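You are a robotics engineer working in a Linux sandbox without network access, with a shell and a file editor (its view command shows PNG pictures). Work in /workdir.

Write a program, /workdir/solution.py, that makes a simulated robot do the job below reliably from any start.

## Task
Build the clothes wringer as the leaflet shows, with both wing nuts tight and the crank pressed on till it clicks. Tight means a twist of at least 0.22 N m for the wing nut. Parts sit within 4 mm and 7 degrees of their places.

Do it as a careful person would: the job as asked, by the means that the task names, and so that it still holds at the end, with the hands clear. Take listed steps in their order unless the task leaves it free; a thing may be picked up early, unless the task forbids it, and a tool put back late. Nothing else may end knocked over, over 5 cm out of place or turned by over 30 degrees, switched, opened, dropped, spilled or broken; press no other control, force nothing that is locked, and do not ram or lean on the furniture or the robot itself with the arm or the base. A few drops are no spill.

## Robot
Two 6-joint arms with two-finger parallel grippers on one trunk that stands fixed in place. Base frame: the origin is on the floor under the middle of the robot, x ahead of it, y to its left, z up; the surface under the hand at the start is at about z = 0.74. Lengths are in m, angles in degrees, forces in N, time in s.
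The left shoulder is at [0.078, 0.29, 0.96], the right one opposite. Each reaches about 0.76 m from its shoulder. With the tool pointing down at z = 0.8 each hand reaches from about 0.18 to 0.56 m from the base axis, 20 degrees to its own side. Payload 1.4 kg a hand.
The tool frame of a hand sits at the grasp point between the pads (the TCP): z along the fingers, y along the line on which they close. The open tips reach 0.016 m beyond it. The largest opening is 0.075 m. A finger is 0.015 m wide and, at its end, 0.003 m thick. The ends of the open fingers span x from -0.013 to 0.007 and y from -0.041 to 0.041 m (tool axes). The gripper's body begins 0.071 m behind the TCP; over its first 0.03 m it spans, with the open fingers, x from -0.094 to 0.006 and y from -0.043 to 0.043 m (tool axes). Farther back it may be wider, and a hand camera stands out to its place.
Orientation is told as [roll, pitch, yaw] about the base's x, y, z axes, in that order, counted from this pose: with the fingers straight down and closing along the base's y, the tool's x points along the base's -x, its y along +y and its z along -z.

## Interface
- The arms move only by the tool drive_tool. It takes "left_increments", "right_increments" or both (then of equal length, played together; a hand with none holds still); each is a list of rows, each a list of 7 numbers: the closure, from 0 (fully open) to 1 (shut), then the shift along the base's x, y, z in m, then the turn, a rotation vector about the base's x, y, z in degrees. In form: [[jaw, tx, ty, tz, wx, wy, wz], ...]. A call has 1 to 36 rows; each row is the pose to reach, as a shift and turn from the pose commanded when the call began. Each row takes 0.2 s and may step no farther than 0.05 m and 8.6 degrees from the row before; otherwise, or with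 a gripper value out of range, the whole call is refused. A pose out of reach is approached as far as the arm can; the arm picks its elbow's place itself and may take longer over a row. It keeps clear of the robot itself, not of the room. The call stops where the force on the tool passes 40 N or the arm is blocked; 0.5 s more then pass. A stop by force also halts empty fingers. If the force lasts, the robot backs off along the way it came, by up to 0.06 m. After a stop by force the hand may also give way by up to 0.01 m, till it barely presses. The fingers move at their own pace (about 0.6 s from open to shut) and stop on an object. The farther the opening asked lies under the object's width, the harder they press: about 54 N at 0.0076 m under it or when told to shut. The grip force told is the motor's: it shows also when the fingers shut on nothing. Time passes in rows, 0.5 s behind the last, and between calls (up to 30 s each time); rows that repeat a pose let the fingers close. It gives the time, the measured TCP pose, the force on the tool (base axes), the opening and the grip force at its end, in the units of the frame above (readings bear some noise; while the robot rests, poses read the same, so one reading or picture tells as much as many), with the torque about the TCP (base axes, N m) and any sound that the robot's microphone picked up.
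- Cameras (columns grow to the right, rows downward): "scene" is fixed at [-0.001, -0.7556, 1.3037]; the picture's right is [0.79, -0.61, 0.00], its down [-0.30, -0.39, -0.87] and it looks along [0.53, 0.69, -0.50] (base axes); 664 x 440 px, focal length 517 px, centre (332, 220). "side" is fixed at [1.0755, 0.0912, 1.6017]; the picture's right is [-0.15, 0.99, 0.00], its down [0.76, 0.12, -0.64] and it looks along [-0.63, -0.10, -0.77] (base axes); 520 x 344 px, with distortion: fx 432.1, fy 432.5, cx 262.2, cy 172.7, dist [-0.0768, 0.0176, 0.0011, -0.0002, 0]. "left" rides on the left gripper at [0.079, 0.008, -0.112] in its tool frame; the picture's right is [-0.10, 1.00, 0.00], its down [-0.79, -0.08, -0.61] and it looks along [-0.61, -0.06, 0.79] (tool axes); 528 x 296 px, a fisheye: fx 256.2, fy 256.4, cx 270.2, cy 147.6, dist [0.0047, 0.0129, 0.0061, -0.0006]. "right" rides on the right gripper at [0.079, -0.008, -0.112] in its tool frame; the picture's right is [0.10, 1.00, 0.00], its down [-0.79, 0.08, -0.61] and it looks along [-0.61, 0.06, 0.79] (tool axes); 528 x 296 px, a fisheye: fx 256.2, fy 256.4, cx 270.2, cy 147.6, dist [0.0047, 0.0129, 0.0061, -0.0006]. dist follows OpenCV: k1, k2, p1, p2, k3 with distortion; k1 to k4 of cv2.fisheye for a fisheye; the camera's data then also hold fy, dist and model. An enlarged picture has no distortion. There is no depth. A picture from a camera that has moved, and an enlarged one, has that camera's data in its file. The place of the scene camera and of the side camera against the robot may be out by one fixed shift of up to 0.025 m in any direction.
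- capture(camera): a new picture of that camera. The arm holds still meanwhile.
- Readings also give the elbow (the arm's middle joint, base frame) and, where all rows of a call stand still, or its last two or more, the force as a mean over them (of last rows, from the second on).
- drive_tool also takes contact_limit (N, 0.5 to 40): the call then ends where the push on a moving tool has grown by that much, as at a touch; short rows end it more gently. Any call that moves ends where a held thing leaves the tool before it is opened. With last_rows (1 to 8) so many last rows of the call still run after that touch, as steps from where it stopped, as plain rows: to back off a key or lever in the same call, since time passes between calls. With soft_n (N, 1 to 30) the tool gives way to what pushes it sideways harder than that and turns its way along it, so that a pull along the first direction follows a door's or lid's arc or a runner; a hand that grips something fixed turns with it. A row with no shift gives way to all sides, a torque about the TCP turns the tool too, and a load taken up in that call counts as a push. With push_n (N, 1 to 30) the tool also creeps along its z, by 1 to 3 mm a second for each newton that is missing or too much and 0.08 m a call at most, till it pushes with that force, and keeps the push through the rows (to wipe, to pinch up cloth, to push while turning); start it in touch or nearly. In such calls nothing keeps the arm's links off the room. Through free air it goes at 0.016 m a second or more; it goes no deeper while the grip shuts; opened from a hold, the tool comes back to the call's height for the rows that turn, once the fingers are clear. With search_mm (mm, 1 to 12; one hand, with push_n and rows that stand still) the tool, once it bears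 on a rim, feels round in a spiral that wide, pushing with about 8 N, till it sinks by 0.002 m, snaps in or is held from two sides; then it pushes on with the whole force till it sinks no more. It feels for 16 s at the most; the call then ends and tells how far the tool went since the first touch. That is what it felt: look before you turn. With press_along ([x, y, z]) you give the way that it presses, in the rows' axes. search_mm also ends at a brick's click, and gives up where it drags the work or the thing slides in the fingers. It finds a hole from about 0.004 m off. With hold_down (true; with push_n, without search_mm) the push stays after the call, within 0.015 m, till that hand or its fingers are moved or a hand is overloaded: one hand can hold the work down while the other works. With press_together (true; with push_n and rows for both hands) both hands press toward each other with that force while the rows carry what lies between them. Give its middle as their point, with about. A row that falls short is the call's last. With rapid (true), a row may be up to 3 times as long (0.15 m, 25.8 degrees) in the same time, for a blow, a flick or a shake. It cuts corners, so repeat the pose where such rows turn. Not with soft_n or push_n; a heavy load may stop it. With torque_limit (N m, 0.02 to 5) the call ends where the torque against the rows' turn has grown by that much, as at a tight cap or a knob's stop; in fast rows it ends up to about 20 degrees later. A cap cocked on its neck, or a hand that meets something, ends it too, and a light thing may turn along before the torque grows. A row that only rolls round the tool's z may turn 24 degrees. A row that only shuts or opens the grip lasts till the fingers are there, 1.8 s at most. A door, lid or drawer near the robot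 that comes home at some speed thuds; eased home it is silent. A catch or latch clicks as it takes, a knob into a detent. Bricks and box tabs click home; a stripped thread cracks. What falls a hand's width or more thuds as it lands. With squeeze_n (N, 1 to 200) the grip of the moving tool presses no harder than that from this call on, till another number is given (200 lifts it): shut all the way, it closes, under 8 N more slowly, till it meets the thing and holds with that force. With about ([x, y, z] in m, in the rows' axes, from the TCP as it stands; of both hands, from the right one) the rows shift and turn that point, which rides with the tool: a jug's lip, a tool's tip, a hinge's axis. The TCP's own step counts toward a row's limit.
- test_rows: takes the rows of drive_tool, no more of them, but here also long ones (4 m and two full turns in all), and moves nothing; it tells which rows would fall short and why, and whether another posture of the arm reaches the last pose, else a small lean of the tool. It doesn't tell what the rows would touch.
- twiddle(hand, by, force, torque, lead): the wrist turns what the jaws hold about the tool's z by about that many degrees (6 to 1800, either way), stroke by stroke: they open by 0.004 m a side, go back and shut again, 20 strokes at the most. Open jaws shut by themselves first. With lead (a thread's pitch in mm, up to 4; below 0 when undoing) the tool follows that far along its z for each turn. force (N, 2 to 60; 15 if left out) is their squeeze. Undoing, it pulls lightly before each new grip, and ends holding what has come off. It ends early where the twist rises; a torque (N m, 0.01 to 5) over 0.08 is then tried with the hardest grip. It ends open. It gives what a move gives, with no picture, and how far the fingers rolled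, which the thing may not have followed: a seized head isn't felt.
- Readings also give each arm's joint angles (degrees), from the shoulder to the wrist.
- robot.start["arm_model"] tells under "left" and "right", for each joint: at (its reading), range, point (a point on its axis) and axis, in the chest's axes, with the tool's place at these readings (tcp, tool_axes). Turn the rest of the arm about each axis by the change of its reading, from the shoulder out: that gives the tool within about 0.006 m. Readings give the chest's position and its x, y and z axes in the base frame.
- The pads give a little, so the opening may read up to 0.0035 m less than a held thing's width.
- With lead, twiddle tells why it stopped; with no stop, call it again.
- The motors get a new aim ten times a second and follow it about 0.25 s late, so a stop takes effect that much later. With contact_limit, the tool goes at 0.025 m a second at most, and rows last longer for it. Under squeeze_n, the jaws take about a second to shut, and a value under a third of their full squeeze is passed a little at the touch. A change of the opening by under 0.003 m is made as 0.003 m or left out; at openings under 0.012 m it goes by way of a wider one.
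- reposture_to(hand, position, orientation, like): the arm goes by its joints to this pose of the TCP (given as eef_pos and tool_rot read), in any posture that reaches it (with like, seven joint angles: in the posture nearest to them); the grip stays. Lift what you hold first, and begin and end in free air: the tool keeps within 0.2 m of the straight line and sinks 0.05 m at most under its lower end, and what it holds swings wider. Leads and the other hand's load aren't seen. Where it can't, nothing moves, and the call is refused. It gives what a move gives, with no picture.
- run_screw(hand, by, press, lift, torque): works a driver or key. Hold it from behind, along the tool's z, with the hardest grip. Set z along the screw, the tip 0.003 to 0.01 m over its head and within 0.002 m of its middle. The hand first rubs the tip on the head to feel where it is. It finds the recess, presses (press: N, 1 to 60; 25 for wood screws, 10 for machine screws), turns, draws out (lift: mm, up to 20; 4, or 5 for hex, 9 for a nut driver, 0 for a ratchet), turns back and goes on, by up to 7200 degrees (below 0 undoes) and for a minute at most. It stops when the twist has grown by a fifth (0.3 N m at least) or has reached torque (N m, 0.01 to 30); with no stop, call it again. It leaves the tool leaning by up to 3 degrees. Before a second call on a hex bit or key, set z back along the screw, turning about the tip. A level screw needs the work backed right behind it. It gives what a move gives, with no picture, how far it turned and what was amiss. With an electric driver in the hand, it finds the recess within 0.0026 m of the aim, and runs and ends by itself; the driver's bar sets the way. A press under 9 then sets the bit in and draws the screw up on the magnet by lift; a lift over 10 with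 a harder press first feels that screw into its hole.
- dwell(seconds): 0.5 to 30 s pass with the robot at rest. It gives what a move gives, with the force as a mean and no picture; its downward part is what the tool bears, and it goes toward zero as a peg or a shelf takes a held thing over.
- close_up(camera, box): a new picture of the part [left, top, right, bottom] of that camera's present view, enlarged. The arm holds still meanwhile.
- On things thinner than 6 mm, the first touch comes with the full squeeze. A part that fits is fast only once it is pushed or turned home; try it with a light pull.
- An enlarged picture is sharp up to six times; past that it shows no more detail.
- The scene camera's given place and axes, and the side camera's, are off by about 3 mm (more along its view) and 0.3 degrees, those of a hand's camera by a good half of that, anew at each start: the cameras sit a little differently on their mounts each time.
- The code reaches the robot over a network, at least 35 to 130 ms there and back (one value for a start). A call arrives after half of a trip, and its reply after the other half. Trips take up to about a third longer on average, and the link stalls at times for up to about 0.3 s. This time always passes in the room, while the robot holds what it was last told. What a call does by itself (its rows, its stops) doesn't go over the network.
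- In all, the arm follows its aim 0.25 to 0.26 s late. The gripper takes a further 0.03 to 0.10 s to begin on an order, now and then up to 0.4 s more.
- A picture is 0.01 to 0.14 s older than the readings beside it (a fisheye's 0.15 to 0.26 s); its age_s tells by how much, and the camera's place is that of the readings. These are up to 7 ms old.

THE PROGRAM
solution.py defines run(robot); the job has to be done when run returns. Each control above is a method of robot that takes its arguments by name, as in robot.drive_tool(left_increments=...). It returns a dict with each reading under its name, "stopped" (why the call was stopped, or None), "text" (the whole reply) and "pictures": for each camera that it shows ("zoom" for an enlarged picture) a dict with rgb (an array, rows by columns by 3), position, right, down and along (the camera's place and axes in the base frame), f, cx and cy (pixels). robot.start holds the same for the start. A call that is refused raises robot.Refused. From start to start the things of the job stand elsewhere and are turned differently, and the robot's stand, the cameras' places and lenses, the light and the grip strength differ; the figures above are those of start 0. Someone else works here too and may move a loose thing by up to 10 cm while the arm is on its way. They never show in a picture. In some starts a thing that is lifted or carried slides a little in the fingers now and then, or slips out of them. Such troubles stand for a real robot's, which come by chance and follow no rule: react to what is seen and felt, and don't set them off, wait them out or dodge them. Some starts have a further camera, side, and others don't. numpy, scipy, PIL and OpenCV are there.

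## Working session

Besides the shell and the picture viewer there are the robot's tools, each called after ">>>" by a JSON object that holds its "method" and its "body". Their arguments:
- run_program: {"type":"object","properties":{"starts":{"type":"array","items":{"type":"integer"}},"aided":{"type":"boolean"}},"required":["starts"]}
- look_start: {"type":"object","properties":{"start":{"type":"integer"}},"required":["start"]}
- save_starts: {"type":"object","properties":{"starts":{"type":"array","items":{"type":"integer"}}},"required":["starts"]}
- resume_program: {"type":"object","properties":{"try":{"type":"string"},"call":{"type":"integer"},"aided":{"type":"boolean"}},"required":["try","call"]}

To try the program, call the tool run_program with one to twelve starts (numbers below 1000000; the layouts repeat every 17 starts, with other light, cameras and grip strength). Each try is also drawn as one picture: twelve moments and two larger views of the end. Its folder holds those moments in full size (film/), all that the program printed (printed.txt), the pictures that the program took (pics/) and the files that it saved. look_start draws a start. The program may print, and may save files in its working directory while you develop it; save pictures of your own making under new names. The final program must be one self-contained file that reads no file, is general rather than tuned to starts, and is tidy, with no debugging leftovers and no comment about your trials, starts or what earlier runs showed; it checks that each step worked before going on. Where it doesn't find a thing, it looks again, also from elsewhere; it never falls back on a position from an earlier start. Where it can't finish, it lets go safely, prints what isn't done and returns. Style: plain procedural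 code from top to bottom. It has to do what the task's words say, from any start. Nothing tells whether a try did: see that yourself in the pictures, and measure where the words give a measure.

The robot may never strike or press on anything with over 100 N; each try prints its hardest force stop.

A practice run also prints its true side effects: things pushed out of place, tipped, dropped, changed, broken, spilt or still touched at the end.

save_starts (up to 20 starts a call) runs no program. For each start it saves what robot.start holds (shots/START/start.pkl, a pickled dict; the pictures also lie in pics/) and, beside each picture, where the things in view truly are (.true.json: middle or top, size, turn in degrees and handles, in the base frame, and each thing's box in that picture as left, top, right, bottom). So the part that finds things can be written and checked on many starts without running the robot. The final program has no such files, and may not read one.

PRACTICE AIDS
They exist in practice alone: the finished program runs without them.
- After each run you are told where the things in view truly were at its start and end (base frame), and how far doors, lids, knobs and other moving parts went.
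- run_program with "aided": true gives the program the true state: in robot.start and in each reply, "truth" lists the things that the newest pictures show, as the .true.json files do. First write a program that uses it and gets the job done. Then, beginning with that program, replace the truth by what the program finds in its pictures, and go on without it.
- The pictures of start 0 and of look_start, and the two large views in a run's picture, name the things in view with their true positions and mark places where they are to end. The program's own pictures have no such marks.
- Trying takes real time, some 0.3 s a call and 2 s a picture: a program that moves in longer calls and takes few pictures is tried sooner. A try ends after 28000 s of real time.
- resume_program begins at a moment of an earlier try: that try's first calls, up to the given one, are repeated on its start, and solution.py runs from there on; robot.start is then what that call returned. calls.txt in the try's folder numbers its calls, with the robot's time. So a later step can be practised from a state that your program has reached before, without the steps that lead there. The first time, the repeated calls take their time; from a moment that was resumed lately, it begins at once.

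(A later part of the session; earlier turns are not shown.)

```bash
cd /workdir; cat src/10_geometry.py src/20_models.py
```

```text
"""Builds the clothes wringer of the leaflet with both arms.

Every part has a solid model. The models are fitted to the edges in the cameras' pictures, which gives the
poses of the parts and, from the frame, the true poses of the hands. Grips are chosen by reach and clearance.
Lengths are in m (the models' drawings in mm), angles in degrees, poses are 4 x 4 matrices in the base frame.
"""
from functools import cache
from types import SimpleNamespace

import cv2
import numpy as np
from scipy.ndimage import minimum_filter1d
from scipy.spatial import ConvexHull
from scipy.spatial.transform import Rotation

MM = 0.001
X, Y, Z = np.eye(3)


# ---------------------------------------------------------------- poses

def pose(position=(0, 0, 0), rotation=np.eye(3)):
    """One pose, or many from many positions or rotations."""
    matrix = np.zeros(np.broadcast_shapes(np.shape(position)[:-1], rotation.shape[:-2]) + (4, 4))
    matrix[..., :3, :3], matrix[..., :3, 3], matrix[..., 3, 3] = rotation, position, 1
    return matrix


def rot(axis, degrees=1.0):
    return Rotation.from_rotvec(np.radians(degrees)[..., None] * np.asarray(axis, float)).as_matrix()


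def turn(axis, degrees=1.0):
    return pose(rotation=rot(axis, degrees))


def inverse(matrix):
    return np.linalg.inv(matrix)


def apply(matrix, points):
    """Carries a point or a list of points by a pose, or a list of points by each of many poses."""
    shift = matrix[:3, 3] if matrix.ndim == 2 else matrix[:, None, :3, 3]
    return np.asarray(points) @ np.swapaxes(matrix[..., :3, :3], -1, -2) + shift


def unit(vectors):
    return vectors / (np.linalg.norm(vectors, axis=-1, keepdims=True) + 1e-12)


def shifted(matrix, shift):
    return pose(shift) @ matrix


def difference(target, start):
    """The shift and the rotation vector (degrees) that lead from start to target, in base axes."""
    spin = Rotation.from_matrix(target[:3, :3] @ start[:3, :3].T).as_rotvec(degrees=True)
    return target[:3, 3] - start[:3, 3], spin


def moved(start, shift, spin):
    return pose(start[..., :3, 3] + shift, rot(spin) @ start[..., :3, :3])


def gap(first, second):
    shift, spin = difference(first, second)
    return np.linalg.norm(shift), np.linalg.norm(spin)


def blend(start, target, share):
    shift, spin = difference(target, start)
    return moved(start, share * shift, share * spin)


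# ---------------------------------------------------------------- solid models

def prism(outline, low, high, axis=2):
    """Corners of a convex outline drawn out along an axis."""
    return np.array([np.insert(np.array(point, float), axis, end) for point in outline for end in (low, high)])


def block(x, y, z):
    return np.array([(a, b, c) for a in x for b in y for c in z], float)


def lathe(profile, centre=(0, 0), axis=2, sides=20):
    """Corners of a convex turned shape; the profile lists (place along the axis, radius)."""
    angles = np.arange(sides) * 2 * np.pi / sides
    return np.array([np.insert(centre + radius * np.array([np.cos(a), np.sin(a)]), axis, place)
                     for place, radius in profile for a in angles])


def depth_in(planes, points):
    """How far points lie outside a convex solid (negative inside)."""
    return (points @ planes[:, :3].T + planes[:, 3]).max(axis=-1)


def make_model(shapes, spacing=1.5, marks=(), above=-np.inf):
    """A union of convex shapes with points sampled on its edges above a height. Marks add edges but no matter."""
    hulls = [ConvexHull(shape * MM) for shape in list(shapes) + list(marks)]
    solids = [np.unique(np.round(np.vstack([hull.equations, np.c_[np.eye(3), -hull.max_bound], np.c_[-np.eye(3), hull.min_bound]]), 6), axis=0)
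              for hull in hulls[:len(shapes)]]
    rows = []
    for index, hull in enumerate(hulls):
        samples = []
        for face, neighbours in enumerate(hull.neighbors):
            for corner, other in enumerate(neighbours):
                first, second = hull.equations[face, :3], hull.equations[other, :3]
                if other < face or first @ second > 0.9995:
                    continue
                a, b = hull.points[np.delete(hull.simplices[face], corner)]
                length = np.linalg.norm(b - a)
                count = max(1, round(length / (spacing * MM)))
                for share in (np.arange(count) + 0.5) / count:
                    samples.append([*(a + share * (b - a)), *(b - a) / length, *first, *second, length / count])
        samples = np.array(samples)
        points, first, second = samples[:, :3], samples[:, 6:9], samples[:, 9:12]
        sharp = (first * second).sum(1) < 0.85
        covered = np.zeros((3, len(points)), bool)
        for probe, way in enumerate((first + second, first - second, second - first)):
            for planes in solids[:index] + solids[index + 1:] if index < len(solids) else ():
                covered[probe] |= depth_in(planes, points + 0.3 * MM * unit(way)) < 0
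        keep = np.where(sharp, covered.sum(0) % 2 == 0, ~covered[0])
        rows.append(np.column_stack([samples, sharp])[keep])
    rows = np.vstack(rows)
    corners = [hull.points[hull.vertices] for hull in hulls[:len(shapes)]]
    middles = np.array([(c.min(0) + c.max(0)) / 2 for c in corners])
    everything = np.vstack(corners)
    outline = np.vstack([everything, rows[:, :3]])
    outline = outline[np.unique(np.round(outline / (2 * spacing * MM)), axis=0, return_index=True)[1]]
    rows = rows[rows[:, 2] > above * MM]
    return SimpleNamespace(
        points=rows[:, :3], tangents=rows[:, 3:6], first=rows[:, 6:9], second=rows[:, 9:12],
        lengths=rows[:, 12], sharp=rows[:, 13] > 0, solids=solids, middles=middles, outline=outline, pieces=corners, holes=(),
        corners=everything[ConvexHull(everything).vertices], boxes=np.array([(c.min(0), c.max(0)) for c in corners]),
        radii=np.array([np.linalg.norm(c - m, axis=1).max() for c, m in zip(corners, middles)]),
        centre=(everything.min(0) + everything.max(0)) / 2, size=np.linalg.norm(np.ptp(everything, axis=0)) / 2)


def hidden(model, eye, points):
    """Which of the points the model hides from the eye, all in the model's frame."""
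    result = np.zeros(len(points), bool)
    rays = eye - points
    lengths = (rays * rays).sum(1)
    for planes, middle, radius in zip(model.solids, model.middles, model.radii):
        share = np.clip(((middle - points) * rays).sum(1) / lengths, 0, 1)
        near = np.flatnonzero(~result & (((points + share[:, None] * rays - middle) ** 2).sum(1) < radius ** 2))
        if len(near):
            height = points[near] @ planes[:, :3].T + planes[:, 3] + 0.15 * MM
            slope = rays[near] @ planes[:, :3].T + 1e-12
            crossing = -height / slope
            result[near] = np.where(slope < 0, crossing, 0).max(1).clip(0) < np.where(slope > 0, crossing, 1).min(1)
    return result


def screened(bodies, eye, points):
    """Which of the points any of the bodies, a list of (model, pose), hides from the eye."""
    result = np.zeros(len(points), bool)
    for model, place in bodies:
        back = inverse(place)
        result[~result] = hidden(model, apply(back, eye), apply(back, points[~result]))
    return result


def distances(model, points, cap):
    """How far points lie from the model, up to the cap, all in the model's frame."""
    flat = points.reshape(-1, 3)
    result = np.full(len(flat), cap)
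    near = np.arange(len(flat))
    for axis, (low, high) in enumerate(zip(model.boxes[:, 0].min(0), model.boxes[:, 1].max(0))):
        near = near[np.abs(flat[near, axis] - (low + high) / 2) < (high - low) / 2 + cap]
    columns = flat[near].T.copy()
    for planes, (low, high) in zip(model.solids, model.boxes) if len(near) else ():
        inside = near[((columns > low[:, None] - cap) & (columns < high[:, None] + cap)).all(0)]
        if len(inside):
            result[inside] = np.minimum(result[inside], depth_in(planes, flat[inside]))
    return result.reshape(points.shape[:-1])


def clearance(movers, places, obstacles, cap=0.012):
    """The least distance, up to the cap, between the movers at each of their places and the obstacles.

    Movers and obstacles are lists of (model, pose); the movers' poses are relative to the places.
    """
    result = np.full(len(places), cap)
    for model, offset in movers:
        poses = places @ offset
        centres = apply(poses, model.centre[None])[:, 0]
        for other, place in obstacles:
            local = apply(inverse(place), centres)[:, None]
            apart = np.maximum(other.boxes[:, 0] - local, local - other.boxes[:, 1]).clip(0)
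            near = np.flatnonzero((np.linalg.norm(apart, axis=2).min(1) < model.size + cap) & (result > -2 * MM))
            for some in np.array_split(near, len(near) // 300 + 1) if len(near) else ():
                relative = inverse(place) @ poses[some]
                ours = distances(other, apply(relative, model.outline), cap).min(1)
                theirs = distances(model, apply(inverse(relative), other.outline), cap).min(1)
                result[some] = np.minimum.reduce([result[some], ours, theirs])
    return result


# ---------------------------------------------------------------- the parts, drawn in mm

def frame_model():
    """Origin under the middle of the base, x away from the robot, the rollers along y."""
    shapes = [block((-74.2, 74.2), (-149.5, 149.5), (1, 11.6))]
    for side in (1, -1):
        cheek = (side * 117.2, side * 134.7)
        shapes.append(prism([(-65.5, 11.6), (65.5, 11.6), (27.4, 69.3), (-27.4, 69.3)], *cheek, axis=1))
        shapes.append(block((side * 53, side * 56), (-60.5, 60.5), (11.6, 15.6)))
        shapes.append(block((-29, 29), (side * 103, side * 106), (11.6, 15.6)))
        for way in (1, -1):
            shapes.append(block((way * 14.35, way * 27), cheek, (69.3, 184.7)))
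            shapes.append(prism([(way * 27, 66.3), (way * 27, 96.9), (way * 74.8, 96.9), (way * 74.8, 89.3)], *cheek, axis=1))
            shapes.append(lathe([(96.9, 2.9), (108.5, 2.9), (111.5, 1.8)], (way * 56.5, side * 126), sides=14))
            stud = [(184.7, 2.9), (205, 2.9), (205.8, 2.3)] if side != way else [(184.7, 2.9), (193.3, 2.9), (196.3, 1.8)]
            shapes.append(lathe(stud, (way * 20.7, side * 126), sides=14))
    return make_model(shapes)


def bearing_model(height, groove_above, groove_below, extra=()):
    """Origin under the middle, the shaft's grooves along y."""
    arc = np.linspace(0, np.pi, 9)
    xs, cuts = np.r_[-12.1, -6.8 * np.cos(arc), 12.1], np.r_[0, 6.8 * np.sin(arc), 0]
    shapes = [prism([(xs[k], z) for k in (n, n + 1) for z in (groove_below * cuts[k], height - groove_above * cuts[k])],
                    -13.5, 13.5, axis=1) for n in range(len(xs) - 1)]
    shapes += [block((a * 12.1, a * 18.9), (b * 9.8, b * 13.5), (0, height)) for a in (1, -1) for b in (1, -1)]
    return make_model(shapes + list(extra), 1.0)


def roller_model(with_crank_end):
    """Origin in the middle, the axis along y, the crank's end at -y."""
    shapes = [lathe([(-110, 19.5), (-107.5, 22), (107.5, 22), (110, 19.5)], axis=1, sides=28),
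              lathe([(-152.7 if with_crank_end else -142, 6.1), (142, 6.1)], axis=1)]
    if with_crank_end:
        shapes.append(lathe([(-170, 3.5), (-167.6, 4.65), (-152.7, 4.65)], axis=1))
    return make_model(shapes)


def plank_model(width, thickness, holes):
    """Origin under the middle, the length along y."""
    marks = [lathe([(thickness - 0.1, 3.7), (thickness, 3.7)], (x, y), sides=16) for x in holes for y in (126, -126)]
    model = make_model([block((-width / 2, width / 2), (-140, 140), (0, thickness))], marks=marks)
    model.holes = block(holes, (126, -126), (thickness,)) * MM
    return model


def pan_model():
    """Origin under the middle, the length along y. Of its edges only the rim is sharp enough to be looked for."""
    ring = np.array([(a * 42 + 8 * np.cos(t), b * 92 + 8 * np.sin(t))
                     for quarter, (a, b) in enumerate(((1, 1), (-1, 1), (-1, -1), (1, -1)))
                     for t in (quarter + np.linspace(0, 1, 5)) * np.pi / 2])
    inner = ring * (49.2 / 50, 99.2 / 100)
    walls = [prism([ring[k - 1], ring[k], inner[k], inner[k - 1]], 1, 22) for k in range(len(ring))]
    return make_model(walls + [prism(ring, 0, 1)], 2.5, above=20)


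def spring_model(spin):
    """Origin under the middle, the axis along z. Its edges are those of the wire; a core hides the far side."""
    def normal(turns, around):
        angle = 2 * np.pi * turns + np.radians(spin)
        return np.column_stack([np.cos(angle) * np.cos(around), np.sin(angle) * np.cos(around), np.sin(around)])

    def surface(turns, around):
        height = np.interp(turns, (0, 0.72, 6.28, 7), (1.1, 1.2, 29.4, 29.5))
        return MM * (7.1 * normal(turns, 0 * around) + np.outer(height, Z) + 1.2 * normal(turns, around))

    rows = []
    for arounds, along, across, length in ((np.arange(12) / 2, 0, 0.25, 1.2), (np.arange(-2, 3) / 2, 1 / 72, 0, 1.2)):
        turns, around = (grid.ravel() for grid in np.meshgrid(np.arange(0, 7, 1 / 36), arounds * np.pi / 3))
        step = along, across * np.pi / 3
        points = surface(turns, around)
        rows.append(np.column_stack([points, unit(surface(turns + step[1] / 100, around + step[0]) - points),
                                     normal(turns - step[0], around - step[1]), normal(turns + step[0], around + step[1]),
                                     np.full(len(points), length * MM)]))
    rows = np.vstack(rows)
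    model = make_model([lathe([(0, 8.3), (30.6, 8.3)])], 1.0)
    model.points, model.tangents, model.first, model.second = np.split(rows[:, :12], 4, axis=1)
    model.lengths, model.sharp = rows[:, 12], np.zeros(len(rows), bool)
    model.solids = make_model([lathe([(2.5, 5.6), (28, 5.6)])]).solids
    return model


def nut_model():
    """Origin under the hub, the axis along z, the wings along x."""
    wing = [(6.4, 2.3), (17.5, 9.2), (17.8, 12), (17.7, 19), (15.5, 20.9), (11.2, 20.5), (5.9, 9.8)]
    shapes = [prism([(way * x, z) for x, z in wing], -2, 2, axis=1) for way in (1, -1)]
    return make_model(shapes + [lathe([(0, 7.8), (11, 7.8)], sides=24)], 0.7, [lathe([(-0.05, 3.3), (11.05, 3.3)], sides=16)])


def crank_model():
    """Origin at the bottom of the socket, which opens toward +y; the arm hangs along -z."""
    plate = np.vstack([lathe([(-5.6, 10.5), (0, 10.5)], (0, z), axis=1) for z in (0, -55.5)])
    hub = lathe([(0, 10.5), (18.6, 10.5)], axis=1)
    handle = lathe([(-5.6, 6.3), (-17.3, 11.1), (-51.6, 11.1), (-61, 9.3)], (0, -55.5), axis=1)
    return make_model([plate, hub, handle], 1.0, [lathe([(18.5, 5.2), (18.6, 5.2)], axis=1)])


def finger_model(side):
    """In tool axes, with the pad's face at y = 0."""
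    sections = [(16, 6.5, -0.3, 0, 1.9), (4, 6.8, -10.6, 0, 4.3), (-10, 7.2, -23.7, 0.6, 6.3),
                (-25, 7.6, -37, 1.4, 11.1), (-40, 8, -48.2, 2.2, 17.2), (-52, 8.4, -69.1, 2.8, 22.1),
                (-62, 8.6, -93.7, 3.3, 22.5), (-71, 8.6, -93.7, 3.3, 22.5)]
    rings = [block((front, back), (side * inner, side * outer), (z,)) for z, front, back, inner, outer in sections]
    return make_model([np.vstack(pair) for pair in zip(rings, rings[1:])], 1.2)


def hand_model():
    """The gripper behind its fingers, in tool axes."""
    return make_model([block((-92, 7), (-44, 44), (-88, -65)), lathe([(-195, 30), (-88, 30)], (-44, 0), sides=10),
                       block((-100, -70), (-17, 17), (-122, -88))], 2.5)


def camera_model():
    """A hand's camera on its stalk, in tool axes."""
    return make_model([block((-16, 70), (-12, 12), (-126, -114)),
                       prism([(63, -121), (83, -105.5), (98, -125), (78, -140.5)], -21, 21, axis=1)], 2.5)


def stand_model():
    """The robot's platform, its mast and the feet of its arms in the base frame, with the berth that the arms give them."""
    feet = [lathe([(865, 62), (1030, 58)], (65, y), sides=8) for y in (300, -300)]
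    return make_model([block((-100, 168), (-470, 470), (770, 865)), block((-100, 10), (-50, 50), (865, 1500)), *feet], 8)


FRAME = frame_model()
FINGERS = {side: finger_model(side) for side in (1, -1)}
HAND = hand_model()
CAMERA = camera_model()
STAND = stand_model()
WRIST = make_model([block((-36, 62), (-36, 36), (-38, 110))], 5)
FOREARM = make_model([block((-35, 75), (-36, 36), (-35, 225))], 6)
LEAFLET = make_model([block((115, 300), (-230, 230), (0, 330))], 10)
COILS = [spring_model(spin) for spin in range(0, 360, 30)]
WEIGHTS = {'grey roller': 5.4, 'cream roller': 5.0, 'bridge': 1.3, 'feed board': 0.8, 'drip pan': 1.0, 'crank': 0.8}
MODELS = {
    'drip pan': pan_model(),
    'bottom bearing': bearing_model(20, 1, 0),
    'tall bearing': bearing_model(45, 1, 1),
    'pinned bearing': bearing_model(18, 0, 1, [lathe([(18, 5), (28.8, 5), (32, 3.6)])]),
    'grey roller': roller_model(True),
    'cream roller': roller_model(False),
    'spring': COILS[0],
    'bridge': plank_model(56, 12, (20.7, -20.7)),
    'feed board': plank_model(46, 10, (0,)),
    'wing nut': nut_model(),
    'crank': crank_model(),
    'parts board': make_model([block((-60, 60), (-166, 166), (0, 8))], 2.5),
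}
```

```bash
cd /workdir; cat src/40_arms.py src/50_motion.py
```

```text
# ---------------------------------------------------------------- the arms and what is known of the cell

cell = SimpleNamespace()

OPENING = 0.075
TOOL_DOWN = np.diag([-1.0, 1.0, -1.0])
LINKS = ((0, 0, 0), (0.02, 0, 0), (0, 0, 0.264), (0, 0, 0.2524), (0, 0, 0.0738), (0, 0, 0.1665))
AXES = (Z, Y, Y, Y, -X, Z)
TCP_ASIDE = 0.044
JOINT_LOW = np.array([-120, -85, 4, -74, -82, -118])
JOINT_HIGH = np.array([120, 115, 158, 101, 82, 118])
LAG = np.array([0.28, 0.75, 0.45, 0.25, 0.48, 0.38])
PLAY = 0.15
STIFFNESS = np.radians([70, 65, 45, 20, 10, 12])
MIDDLING = np.array([0, 25, 80, 45, 0, 0])


def link_poses(arm, joints):
    """The poses of the arm's foot and its six links, for one posture or many; the last is the tool's."""
    poses = [pose(arm.foot + 0 * joints[..., :3])]
    for link, axis, angle in zip(LINKS, AXES, joints.T):
        poses.append(poses[-1] @ pose(link, rot(axis, angle)))
    return poses[:-1] + [poses[-1] @ pose(TCP_ASIDE * X)]


def tool_at(arm, joints):
    return link_poses(arm, joints)[-1]


def joints_for(arm, tools):
    """The joint angles for one or many tool poses; out of reach, the elbow's angle is negative."""
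    x, z = tools[..., :3, 0], tools[..., :3, 2]
    centre = tools[..., :3, 3] - TCP_ASIDE * x - LINKS[5][2] * z - arm.foot
    heading = np.arctan2(centre[..., 1], centre[..., 0])
    out = np.stack([np.cos(heading), np.sin(heading), 0 * heading], -1)
    swing = np.arcsin((z * np.cross(Z, out)).sum(-1).clip(-1, 1))
    pitch = np.arctan2((z * out).sum(-1), z[..., 2]) % (2 * np.pi)
    reach = (centre * out).sum(-1) - LINKS[1][0] - LINKS[4][2] * np.sin(pitch)
    height = centre[..., 2] - LINKS[4][2] * np.cos(pitch)
    upper, fore = LINKS[2][2], LINKS[3][2]
    bend = (reach ** 2 + height ** 2 - upper ** 2 - fore ** 2) / (2 * upper * fore)
    elbow = np.where(bend < 1, np.arccos(bend.clip(-1, 1)), 1 - bend)
    shoulder = np.arctan2(reach, height) - np.arctan2(fore * np.sin(elbow), upper + fore * np.cos(elbow))
    unrolled = np.cos(pitch)[..., None] * out - np.sin(pitch)[..., None] * Z
    roll = np.arctan2((x * np.cross(z, unrolled)).sum(-1), (x * unrolled).sum(-1))
    return np.degrees(np.stack([heading, shoulder, elbow, pitch - shoulder - elbow, swing, roll], -1))


def leeway(joints):
    """Degrees to the nearest joint limit; near a stretched elbow they count less."""
    room = np.minimum(joints - JOINT_LOW, JOINT_HIGH - joints)
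    return np.minimum(room.min(-1), (joints[..., 2] - 14) / 2)


def tool_pose(position, tilt=0, yaw=0, roll=0):
    """A tool pose that points down, rolled about itself, tilted away from the robot and then turned."""
    return pose(position, rot(Z, yaw) @ rot(Y, -tilt) @ rot(Z, roll) @ TOOL_DOWN)


def take_readings(reply):
    for arm in cell.arms:
        angles = Rotation.from_euler('xyz', reply[arm.name + '_tool_rot'], degrees=True)
        arm.reading = pose(reply[arm.name + '_eef_pos'], angles.as_matrix() @ TOOL_DOWN)
        arm.joints = joints_for(arm, arm.reading)
        arm.width = reply[arm.name + '_gripper_width']
        arm.force = np.array(reply[arm.name + '_wrist_force'])
        arm.torque = np.array(reply[arm.name + '_torque'])


def other_arm(arm):
    return cell.arms[arm is cell.arms[0]]


# The motors' readings miss the true poses. A Kalman filter learns a small twist of every link of both arms
# from the pictures. It also holds the errors of the frame's pose and of the subject, the part in work.

ARM_ERRORS = 59
FRAME_ERRORS = slice(2 * ARM_ERRORS, 2 * ARM_ERRORS + 6)
SUBJECT_ERRORS = slice(2 * ARM_ERRORS + 6, 2 * ARM_ERRORS + 12)
LOCAL_DOUBT = np.r_[[1.2 * MM] * 3, [np.radians(0.25)] * 3]


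def arm_doubts():
    """The sizes expected of the links' twists, of the joints' sag and play and of what these leave unexplained."""
    twists = [np.r_[[2 * MM] * 3, np.radians((0.5 if link < 4 else 1.5) + 1.5 * np.abs(axis))]
              for link, axis in enumerate((0 * Z, *AXES))]
    return np.r_[np.concatenate(twists), np.radians([0.2, 0.2, 0.5, 0.5, 0.5] + [PLAY] * 6), LOCAL_DOUBT]


def carried(place, point):
    """Turns a twist in the axes of a pose into the shift of a point and the turn, in base axes."""
    axes = place[..., :3, :3]
    return np.block([[axes, np.cross(axes, (point - place[..., :3, 3])[..., None], axis=-2)], [0 * axes, axes]])


def error_effects(arm, joints, point):
    """How each of the arm's errors shifts a point that rides with the tool, and turns the tool."""
    links = link_poses(arm, joints)
    effects = [carried(link, point) for link in links]
    origins = np.array([link[..., :3, 3] for link in links])
    hinges = np.stack([effect[..., 3:] @ axis for effect, axis in zip(effects[1:], AXES)], -1)
    masses = ((1.4, origins[2:4].mean(0)), (1.0, origins[3:5].mean(0)), (1.2, origins[5:].mean(0)))
    for joint in range(1, 6):
        load = sum(mass * np.cross(centre - origins[joint + 1], -9.8 * Z) for mass, centre in masses[min(joint - 1, 2):])
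        effects.append(hinges[..., [joint]] * (load * hinges[..., 3:, joint]).sum(-1)[..., None, None])
    return np.concatenate(effects + [hinges * arm.play, carried(pose(origins[6]), point)], -1)


def true_pose(arm, reading=None):
    reading = arm.reading if reading is None else reading
    error = error_effects(arm, joints_for(arm, reading), reading[..., :3, 3]) @ cell.errors[arm.errors]
    return moved(reading, error[..., :3], np.degrees(error[..., 3:]))


def reading_for(arm, true):
    reading = true
    for _ in range(4):
        reading = moved(reading, *difference(true, true_pose(arm, reading)))
    return reading


def postures_for(arm, trues):
    """The joint angles for many true poses, roughly: the arm's errors are taken for mere offsets of its joints."""
    return joints_for(arm, trues) + MIDDLING - joints_for(arm, true_pose(arm, tool_at(arm, MIDDLING)))


def age_errors():
    """The unexplained part of an arm's error fades as the arm leaves the posture where it was seen."""
    for arm in cell.arms:
        kept = np.exp(-np.linalg.norm(arm.joints - arm.seen_joints) / 100 - 0.02)
        local = np.arange(arm.errors.stop - 6, arm.errors.stop)
        cell.errors[local] *= kept
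        cell.doubt[local] *= kept
        cell.doubt[:, local] *= kept
        cell.doubt[local, local] += (1 - kept ** 2) * LOCAL_DOUBT ** 2
        arm.seen_joints = arm.joints


def set_doubt(errors, spread):
    cell.doubt[errors] = cell.doubt[:, errors] = 0
    cell.doubt[errors, errors] = spread


def make_thing(kind, place, holder=None):
    """A part's pose is kept relative to its holder: an arm, the frame, or none for a loose part.

    Borne is the weight (N) with which it hangs on a hand.
    """
    return SimpleNamespace(kind=kind, model=FRAME if kind == 'frame' else MODELS[kind], pose=place, holder=holder,
                           borne=0.0, spins=np.zeros(len(COILS)))


def place_of(thing):
    if thing.holder is None:
        return thing.pose
    return (cell.frame.pose if thing.holder is cell.frame else true_pose(thing.holder)) @ thing.pose


def hand_over(thing, holder):
    """Keeps the thing where it is, but relative to another holder."""
    place = place_of(thing)
    thing.pose, thing.holder = np.eye(4), holder
    thing.pose = inverse(place_of(thing)) @ place


def held_by(holder):
    return [thing for thing in cell.things if thing.holder is holder]


def bodies_of(things):
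    return [(thing.model, place_of(thing)) for thing in things]


def gripper(width):
    return [(FINGERS[side], pose(side * width / 2 * Y)) for side in (1, -1)] + [(HAND, np.eye(4)), (CAMERA, np.eye(4))]


def arm_bodies(arm, tool=None, width=None):
    """The gripper, the wrist and the forearm, as they are or as they would be at a true pose."""
    links = link_poses(arm, arm.joints if tool is None else postures_for(arm, tool))
    tool, width = (true_pose(arm), arm.width) if tool is None else (tool, width)
    return [(model, tool @ offset) for model, offset in gripper(width)] + [(WRIST, links[4]), (FOREARM, links[3])]


def set_up(robot):
    cell.robot = robot
    cell.arms = [SimpleNamespace(name=name, side=side, foot=np.array([0.06, 0.3 * side, 0]) + robot.start['chest position'],
                                 errors=slice(number * ARM_ERRORS, (number + 1) * ARM_ERRORS), sag=np.zeros(6),
                                 play=np.zeros(6), tried=[])
                 for number, (name, side) in enumerate((('left', 1), ('right', -1)))]
    take_readings(robot.start)
    for arm in cell.arms:
        arm.lens = robot.start['pictures'][arm.name]
        arm.mount = inverse(arm.reading) @ make_view(arm.lens).pose
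        arm.command = arm.sent = arm.reading
        arm.opening, arm.seen_joints = min(arm.width, OPENING), arm.joints
    cell.doubt = np.diag(np.r_[arm_doubts(), arm_doubts(), np.zeros(12)] ** 2)
    cell.errors = np.zeros(len(cell.doubt))
    cell.frame, cell.subject, cell.things, cell.fixtures = None, None, [], [(STAND, np.eye(4))]
    cell.table = 0.74


# ---------------------------------------------------------------- moving

def follow_play(arm, commands):
    """Keeps track of the side of its play on which each joint will lie after these commands."""
    motor = arm.joints
    for joints in joints_for(arm, np.array(commands)) - arm.sag:
        step = motor.clip(joints - LAG - 0.1, joints + LAG + 0.1) - motor
        motor, arm.play = motor + step, (arm.play + step / PLAY).clip(-1, 1)


def braced(arm, commands):
    """The commands, raised by as much as the soft joints give way under the weight of what the hand bears."""
    joints = joints_for(arm, np.array(commands))
    links = link_poses(arm, joints)
    links[6], tools = links[6] @ pose(-TCP_ASIDE * X), links[6]
    for thing in held_by(arm):
        centres = apply(tools @ thing.pose, thing.model.centre[None])[:, 0]
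        levers = [(link[:, :3, :3] @ axis * np.cross(centres - link[:, :3, 3], Z)).sum(1) for link, axis in zip(links[1:], AXES)]
        joints = joints + thing.borne * np.transpose(levers) / STIFFNESS
    return list(tool_at(arm, joints))


def drive(arm, commands, pace=0.04, **options):
    """Leads the arm through commanded poses, at most pace (m) a row. Returns why it was stopped, if it was."""
    follow_play(arm, commands)
    path, corners = [], braced(arm, commands)
    for start, end in zip([arm.sent] + corners, corners):
        length, angle = gap(start, end)
        count = int(max(length / pace, angle / min(7.5, 400 * pace))) + 1
        path += [blend(start, end, step / count) for step in range(1, count + 1)]
    while path:
        count = next((n for n, place in enumerate(path) if n == 36 or gap(place, arm.sent)[1] > 95), len(path))
        closure = float(np.clip(1 - arm.opening / OPENING, 0, 1))
        rows = [[closure, *np.concatenate(difference(place, arm.sent)).tolist()] for place in path[:count]]
        reply = cell.robot.drive_tool(**{arm.name + '_increments': rows}, **options)
        take_readings(reply)
        if reply['stopped']:
            arm.command = arm.sent = arm.reading
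            return reply['stopped']
        arm.sent, path = path[count - 1], path[count:]
    arm.command = commands[-1]
    return None


def drive_freely(arm, commands, pace=0.04):
    stopped = drive(arm, commands, pace)
    if stopped:
        raise RuntimeError(f'the {arm.name} arm was stopped: {stopped}')


def set_jaws(arm, opening, **options):
    arm.opening = min(opening, OPENING)
    drive(arm, [arm.command], **options)


def joint_line(start, end, step=5):
    return np.linspace(start, end, int(np.abs(end - start).max() / step) + 2)[1:]


def follow(arm, postures, pace=0.04):
    """Moves through joint postures, leading each joint by its sag and by the lag that its friction gives."""
    ways = np.zeros(6)
    last, commands = arm.joints, []
    lead = joints_for(arm, arm.command) - arm.joints
    for joints in postures:
        moving = np.abs(joints - last) > 0.15
        ways, last = np.where(moving, np.sign(joints - last), ways), np.where(moving, joints, last)
        commands.append(tool_at(arm, joints + np.where(ways == 0, lead, arm.sag + ways * LAG)))
    drive_freely(arm, commands + commands[-1:], pace)
    if gap(arm.reading, tool_at(arm, postures[-1]))[0] > 0.02:
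        drive(arm, [arm.reading])
        raise RuntimeError(f'the {arm.name} arm fell short of its goal')
    arm.sag = arm.sag + 0.6 * np.abs(ways) * (postures[-1] - arm.joints).clip(-1, 1)


def glide(arm, *targets, pace=0.02):
    """Moves the tool along straight lines through true poses."""
    start, postures = arm.reading, []
    for target in targets:
        end = reading_for(arm, target)
        length, angle = gap(start, end)
        count = int(max(length / pace, angle / 6)) + 1
        postures += [joints_for(arm, blend(start, end, step / count)) for step in range(1, count + 1)]
        start = end
    follow(arm, postures, 1.5 * pace)


def settle(arm, target, way=-Z, run_up=0.014):
    """Brings the tool to a true pose with a slow run-up along the way.

    The joints stick, slip and have play. They only come to rest alike if they always arrive from the same side.
    """
    wanted = reading_for(arm, target)
    run = joints_for(arm, wanted) - joints_for(arm, shifted(wanted, -run_up * way))
    ways = np.where(np.abs(run) > 0.1, np.sign(run), (1, 1, 1, 1, -1, -1))
    play, arm.play = arm.play, ways
    joints = joints_for(arm, reading_for(arm, target))
    arm.play = play
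    run = ways * np.maximum(np.abs(run), 2 * PLAY + 0.25)
    aim = joints + arm.sag + ways * LAG
    start = aim - run - 2 * ways * LAG
    drive_freely(arm, [tool_at(arm, posture) for posture in (start, start, *(aim - share * run for share in (0.7, 0.45, 0.25, 0.1, 0, 0)))])
    arm.sag = arm.sag + 0.6 * (joints - arm.joints).clip(-1, 1)


def surroundings(arm, but=()):
    """The bodies that the arm must keep clear of."""
    things = [thing for thing in cell.things if thing.holder is not arm and not any(thing is other for other in but)]
    return bodies_of(things) + cell.fixtures + arm_bodies(other_arm(arm))


def height_of(movers, places):
    """The height of the movers' lowest corner at each place."""
    corners = np.vstack([apply(offset, model.corners) for model, offset in movers])
    return (places[:, 2, :3] @ corners.T).min(1) + places[:, 2, 3]


def room_along(arm, postures, width=None):
    """The clearance of the arm, with what it holds, at each of the postures."""
    links = link_poses(arm, np.array(postures))
    tools = true_pose(arm, links[6])
    movers = gripper(arm.width if width is None else width) + [(thing.model, thing.pose) for thing in held_by(arm)]
    obstacles = surroundings(arm)
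    cap = 0.025
    return np.minimum.reduce([clearance(movers, tools, obstacles, cap), height_of(movers, tools) - cell.table - 8 * MM,
                              clearance([(WRIST, np.eye(4))], links[4], obstacles, cap),
                              clearance([(FOREARM, np.eye(4))], links[3], arm_bodies(other_arm(arm)), cap)])


def ways_off(arm, reading):
    """Runs of postures that lead from a pose into more open space, nearest first."""
    back = -reading[:3, 2]
    homeward = unit((arm.foot - reading[:3, 3]) * (1, 1, 0))
    runs = [[]]
    for shift in (0.04 * Z, 0.05 * back, 0.1 * Z, 0.07 * (Z + homeward), 0.11 * back, 0.18 * Z, 0.05 * Z - 0.12 * X,
                  0.1 * Z - 0.18 * X, 0.15 * Z + 0.1 * homeward, 0.25 * Z + 0.1 * homeward, 0.12 * Z + 0.2 * homeward):
        run = [joints_for(arm, shifted(reading, share * shift)) for share in (0.25, 0.5, 0.75, 1)]
        if leeway(np.array(run)).min() > -3:
            runs.append(run)
    return runs


def route(arm, goal, worst=150):
    """The joint postures of a short and roomy way to a true pose, or None if all ways are worse than allowed."""
    start, end = arm.joints, joints_for(arm, reading_for(arm, goal))
    if leeway(end) < -4:
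        return None
    ends = tool_at(arm, np.array([start, end]))
    tight = room_along(arm, [start, end])
    marks = np.array([(0, 0, 0), (0.05, 0, -0.06), (-0.05, 0.04, -0.06)])

    def lines(corners):
        return np.vstack([joint_line(a, b, 2.0) for a, b in zip(corners, corners[1:])])

    def length(corners):
        return np.abs(np.diff(corners, axis=0)[:, :4]).max(1).sum()

    def narrowness(corners, every=1):
        """A cost for passing near things, other than by leaving or entering the two ends."""
        if len(corners) == 1:
            return 0.0
        postures = lines(corners)[::-every]
        away = np.linalg.norm(apply(tool_at(arm, postures), marks)[:, None] - apply(ends, marks), axis=3).max(2)
        room = room_along(arm, postures)
        least = room[room < (np.minimum(tight, 0.012) - 2.5 * MM + np.maximum(0.12 * away, 0.3 * away - 0.006)).min(1)].min(initial=0.02)
        return 1 / max(least + 2 * MM, 1e-9) - 1 / 0.022

    outs = [(run, narrowness(run)) for run in ([start] + run for run in ways_off(arm, ends[0]))]
    ins = [(run, narrowness(run)) for run in (run[::-1] + [end] for run in ways_off(arm, ends[1]))]
    plans = []
    for out, leaving in outs:
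        for into, entering in ins:
            middle = (out[-1] + into[0]) / 2
            raised = np.r_[middle[0], -15, 80, 85, middle[4:]]
            for via in ([], [(middle + raised) / 2], [raised]):
                plans.append((length(out + via + into) + leaving + entering + 10 * len(via), out, via, into))
    best, limit = None, length([start, end]) + worst
    for cost, out, via, into in sorted(plans, key=lambda plan: plan[0]):
        crossing = [out[-1], *via, into[0]]
        if cost < limit and cost + narrowness(crossing, 6) < limit and cost + narrowness(crossing) < limit:
            best, limit = out + via + into, cost + narrowness(crossing)
    return None if best is None else lines(best)


def travel(arm, goal, postures=None):
    """Moves along a route, the slower the less room it has."""
    postures = route(arm, goal, 1500) if postures is None else postures
    if postures is None:
        raise RuntimeError(f'no clear way for the {arm.name} arm')
    postures = np.vstack([arm.joints, postures])
    points = tool_at(arm, postures)
    steps = np.array([max(length / 0.035, angle / 6.5) for length, angle in map(gap, points, points[1:])])
    room = minimum_filter1d(room_along(arm, postures), 4)[1:]
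    times = np.r_[0, np.cumsum(steps / np.interp(room, (0.003, 0.012, 0.024), (0.16, 0.33, 1)))]
    moments = np.linspace(0, times[-1], int(times[-1]) + 2)[1:]
    follow(arm, np.column_stack([np.interp(moments, times, column) for column in postures.T]), 0.048)


def rest_pose(arm):
    return tool_pose((0.27, 0.42 * arm.side, 1.05), 20, 25 * arm.side)


def park(arm):
    if gap(true_pose(arm), rest_pose(arm))[0] > 0.04:
        travel(arm, rest_pose(arm))
```

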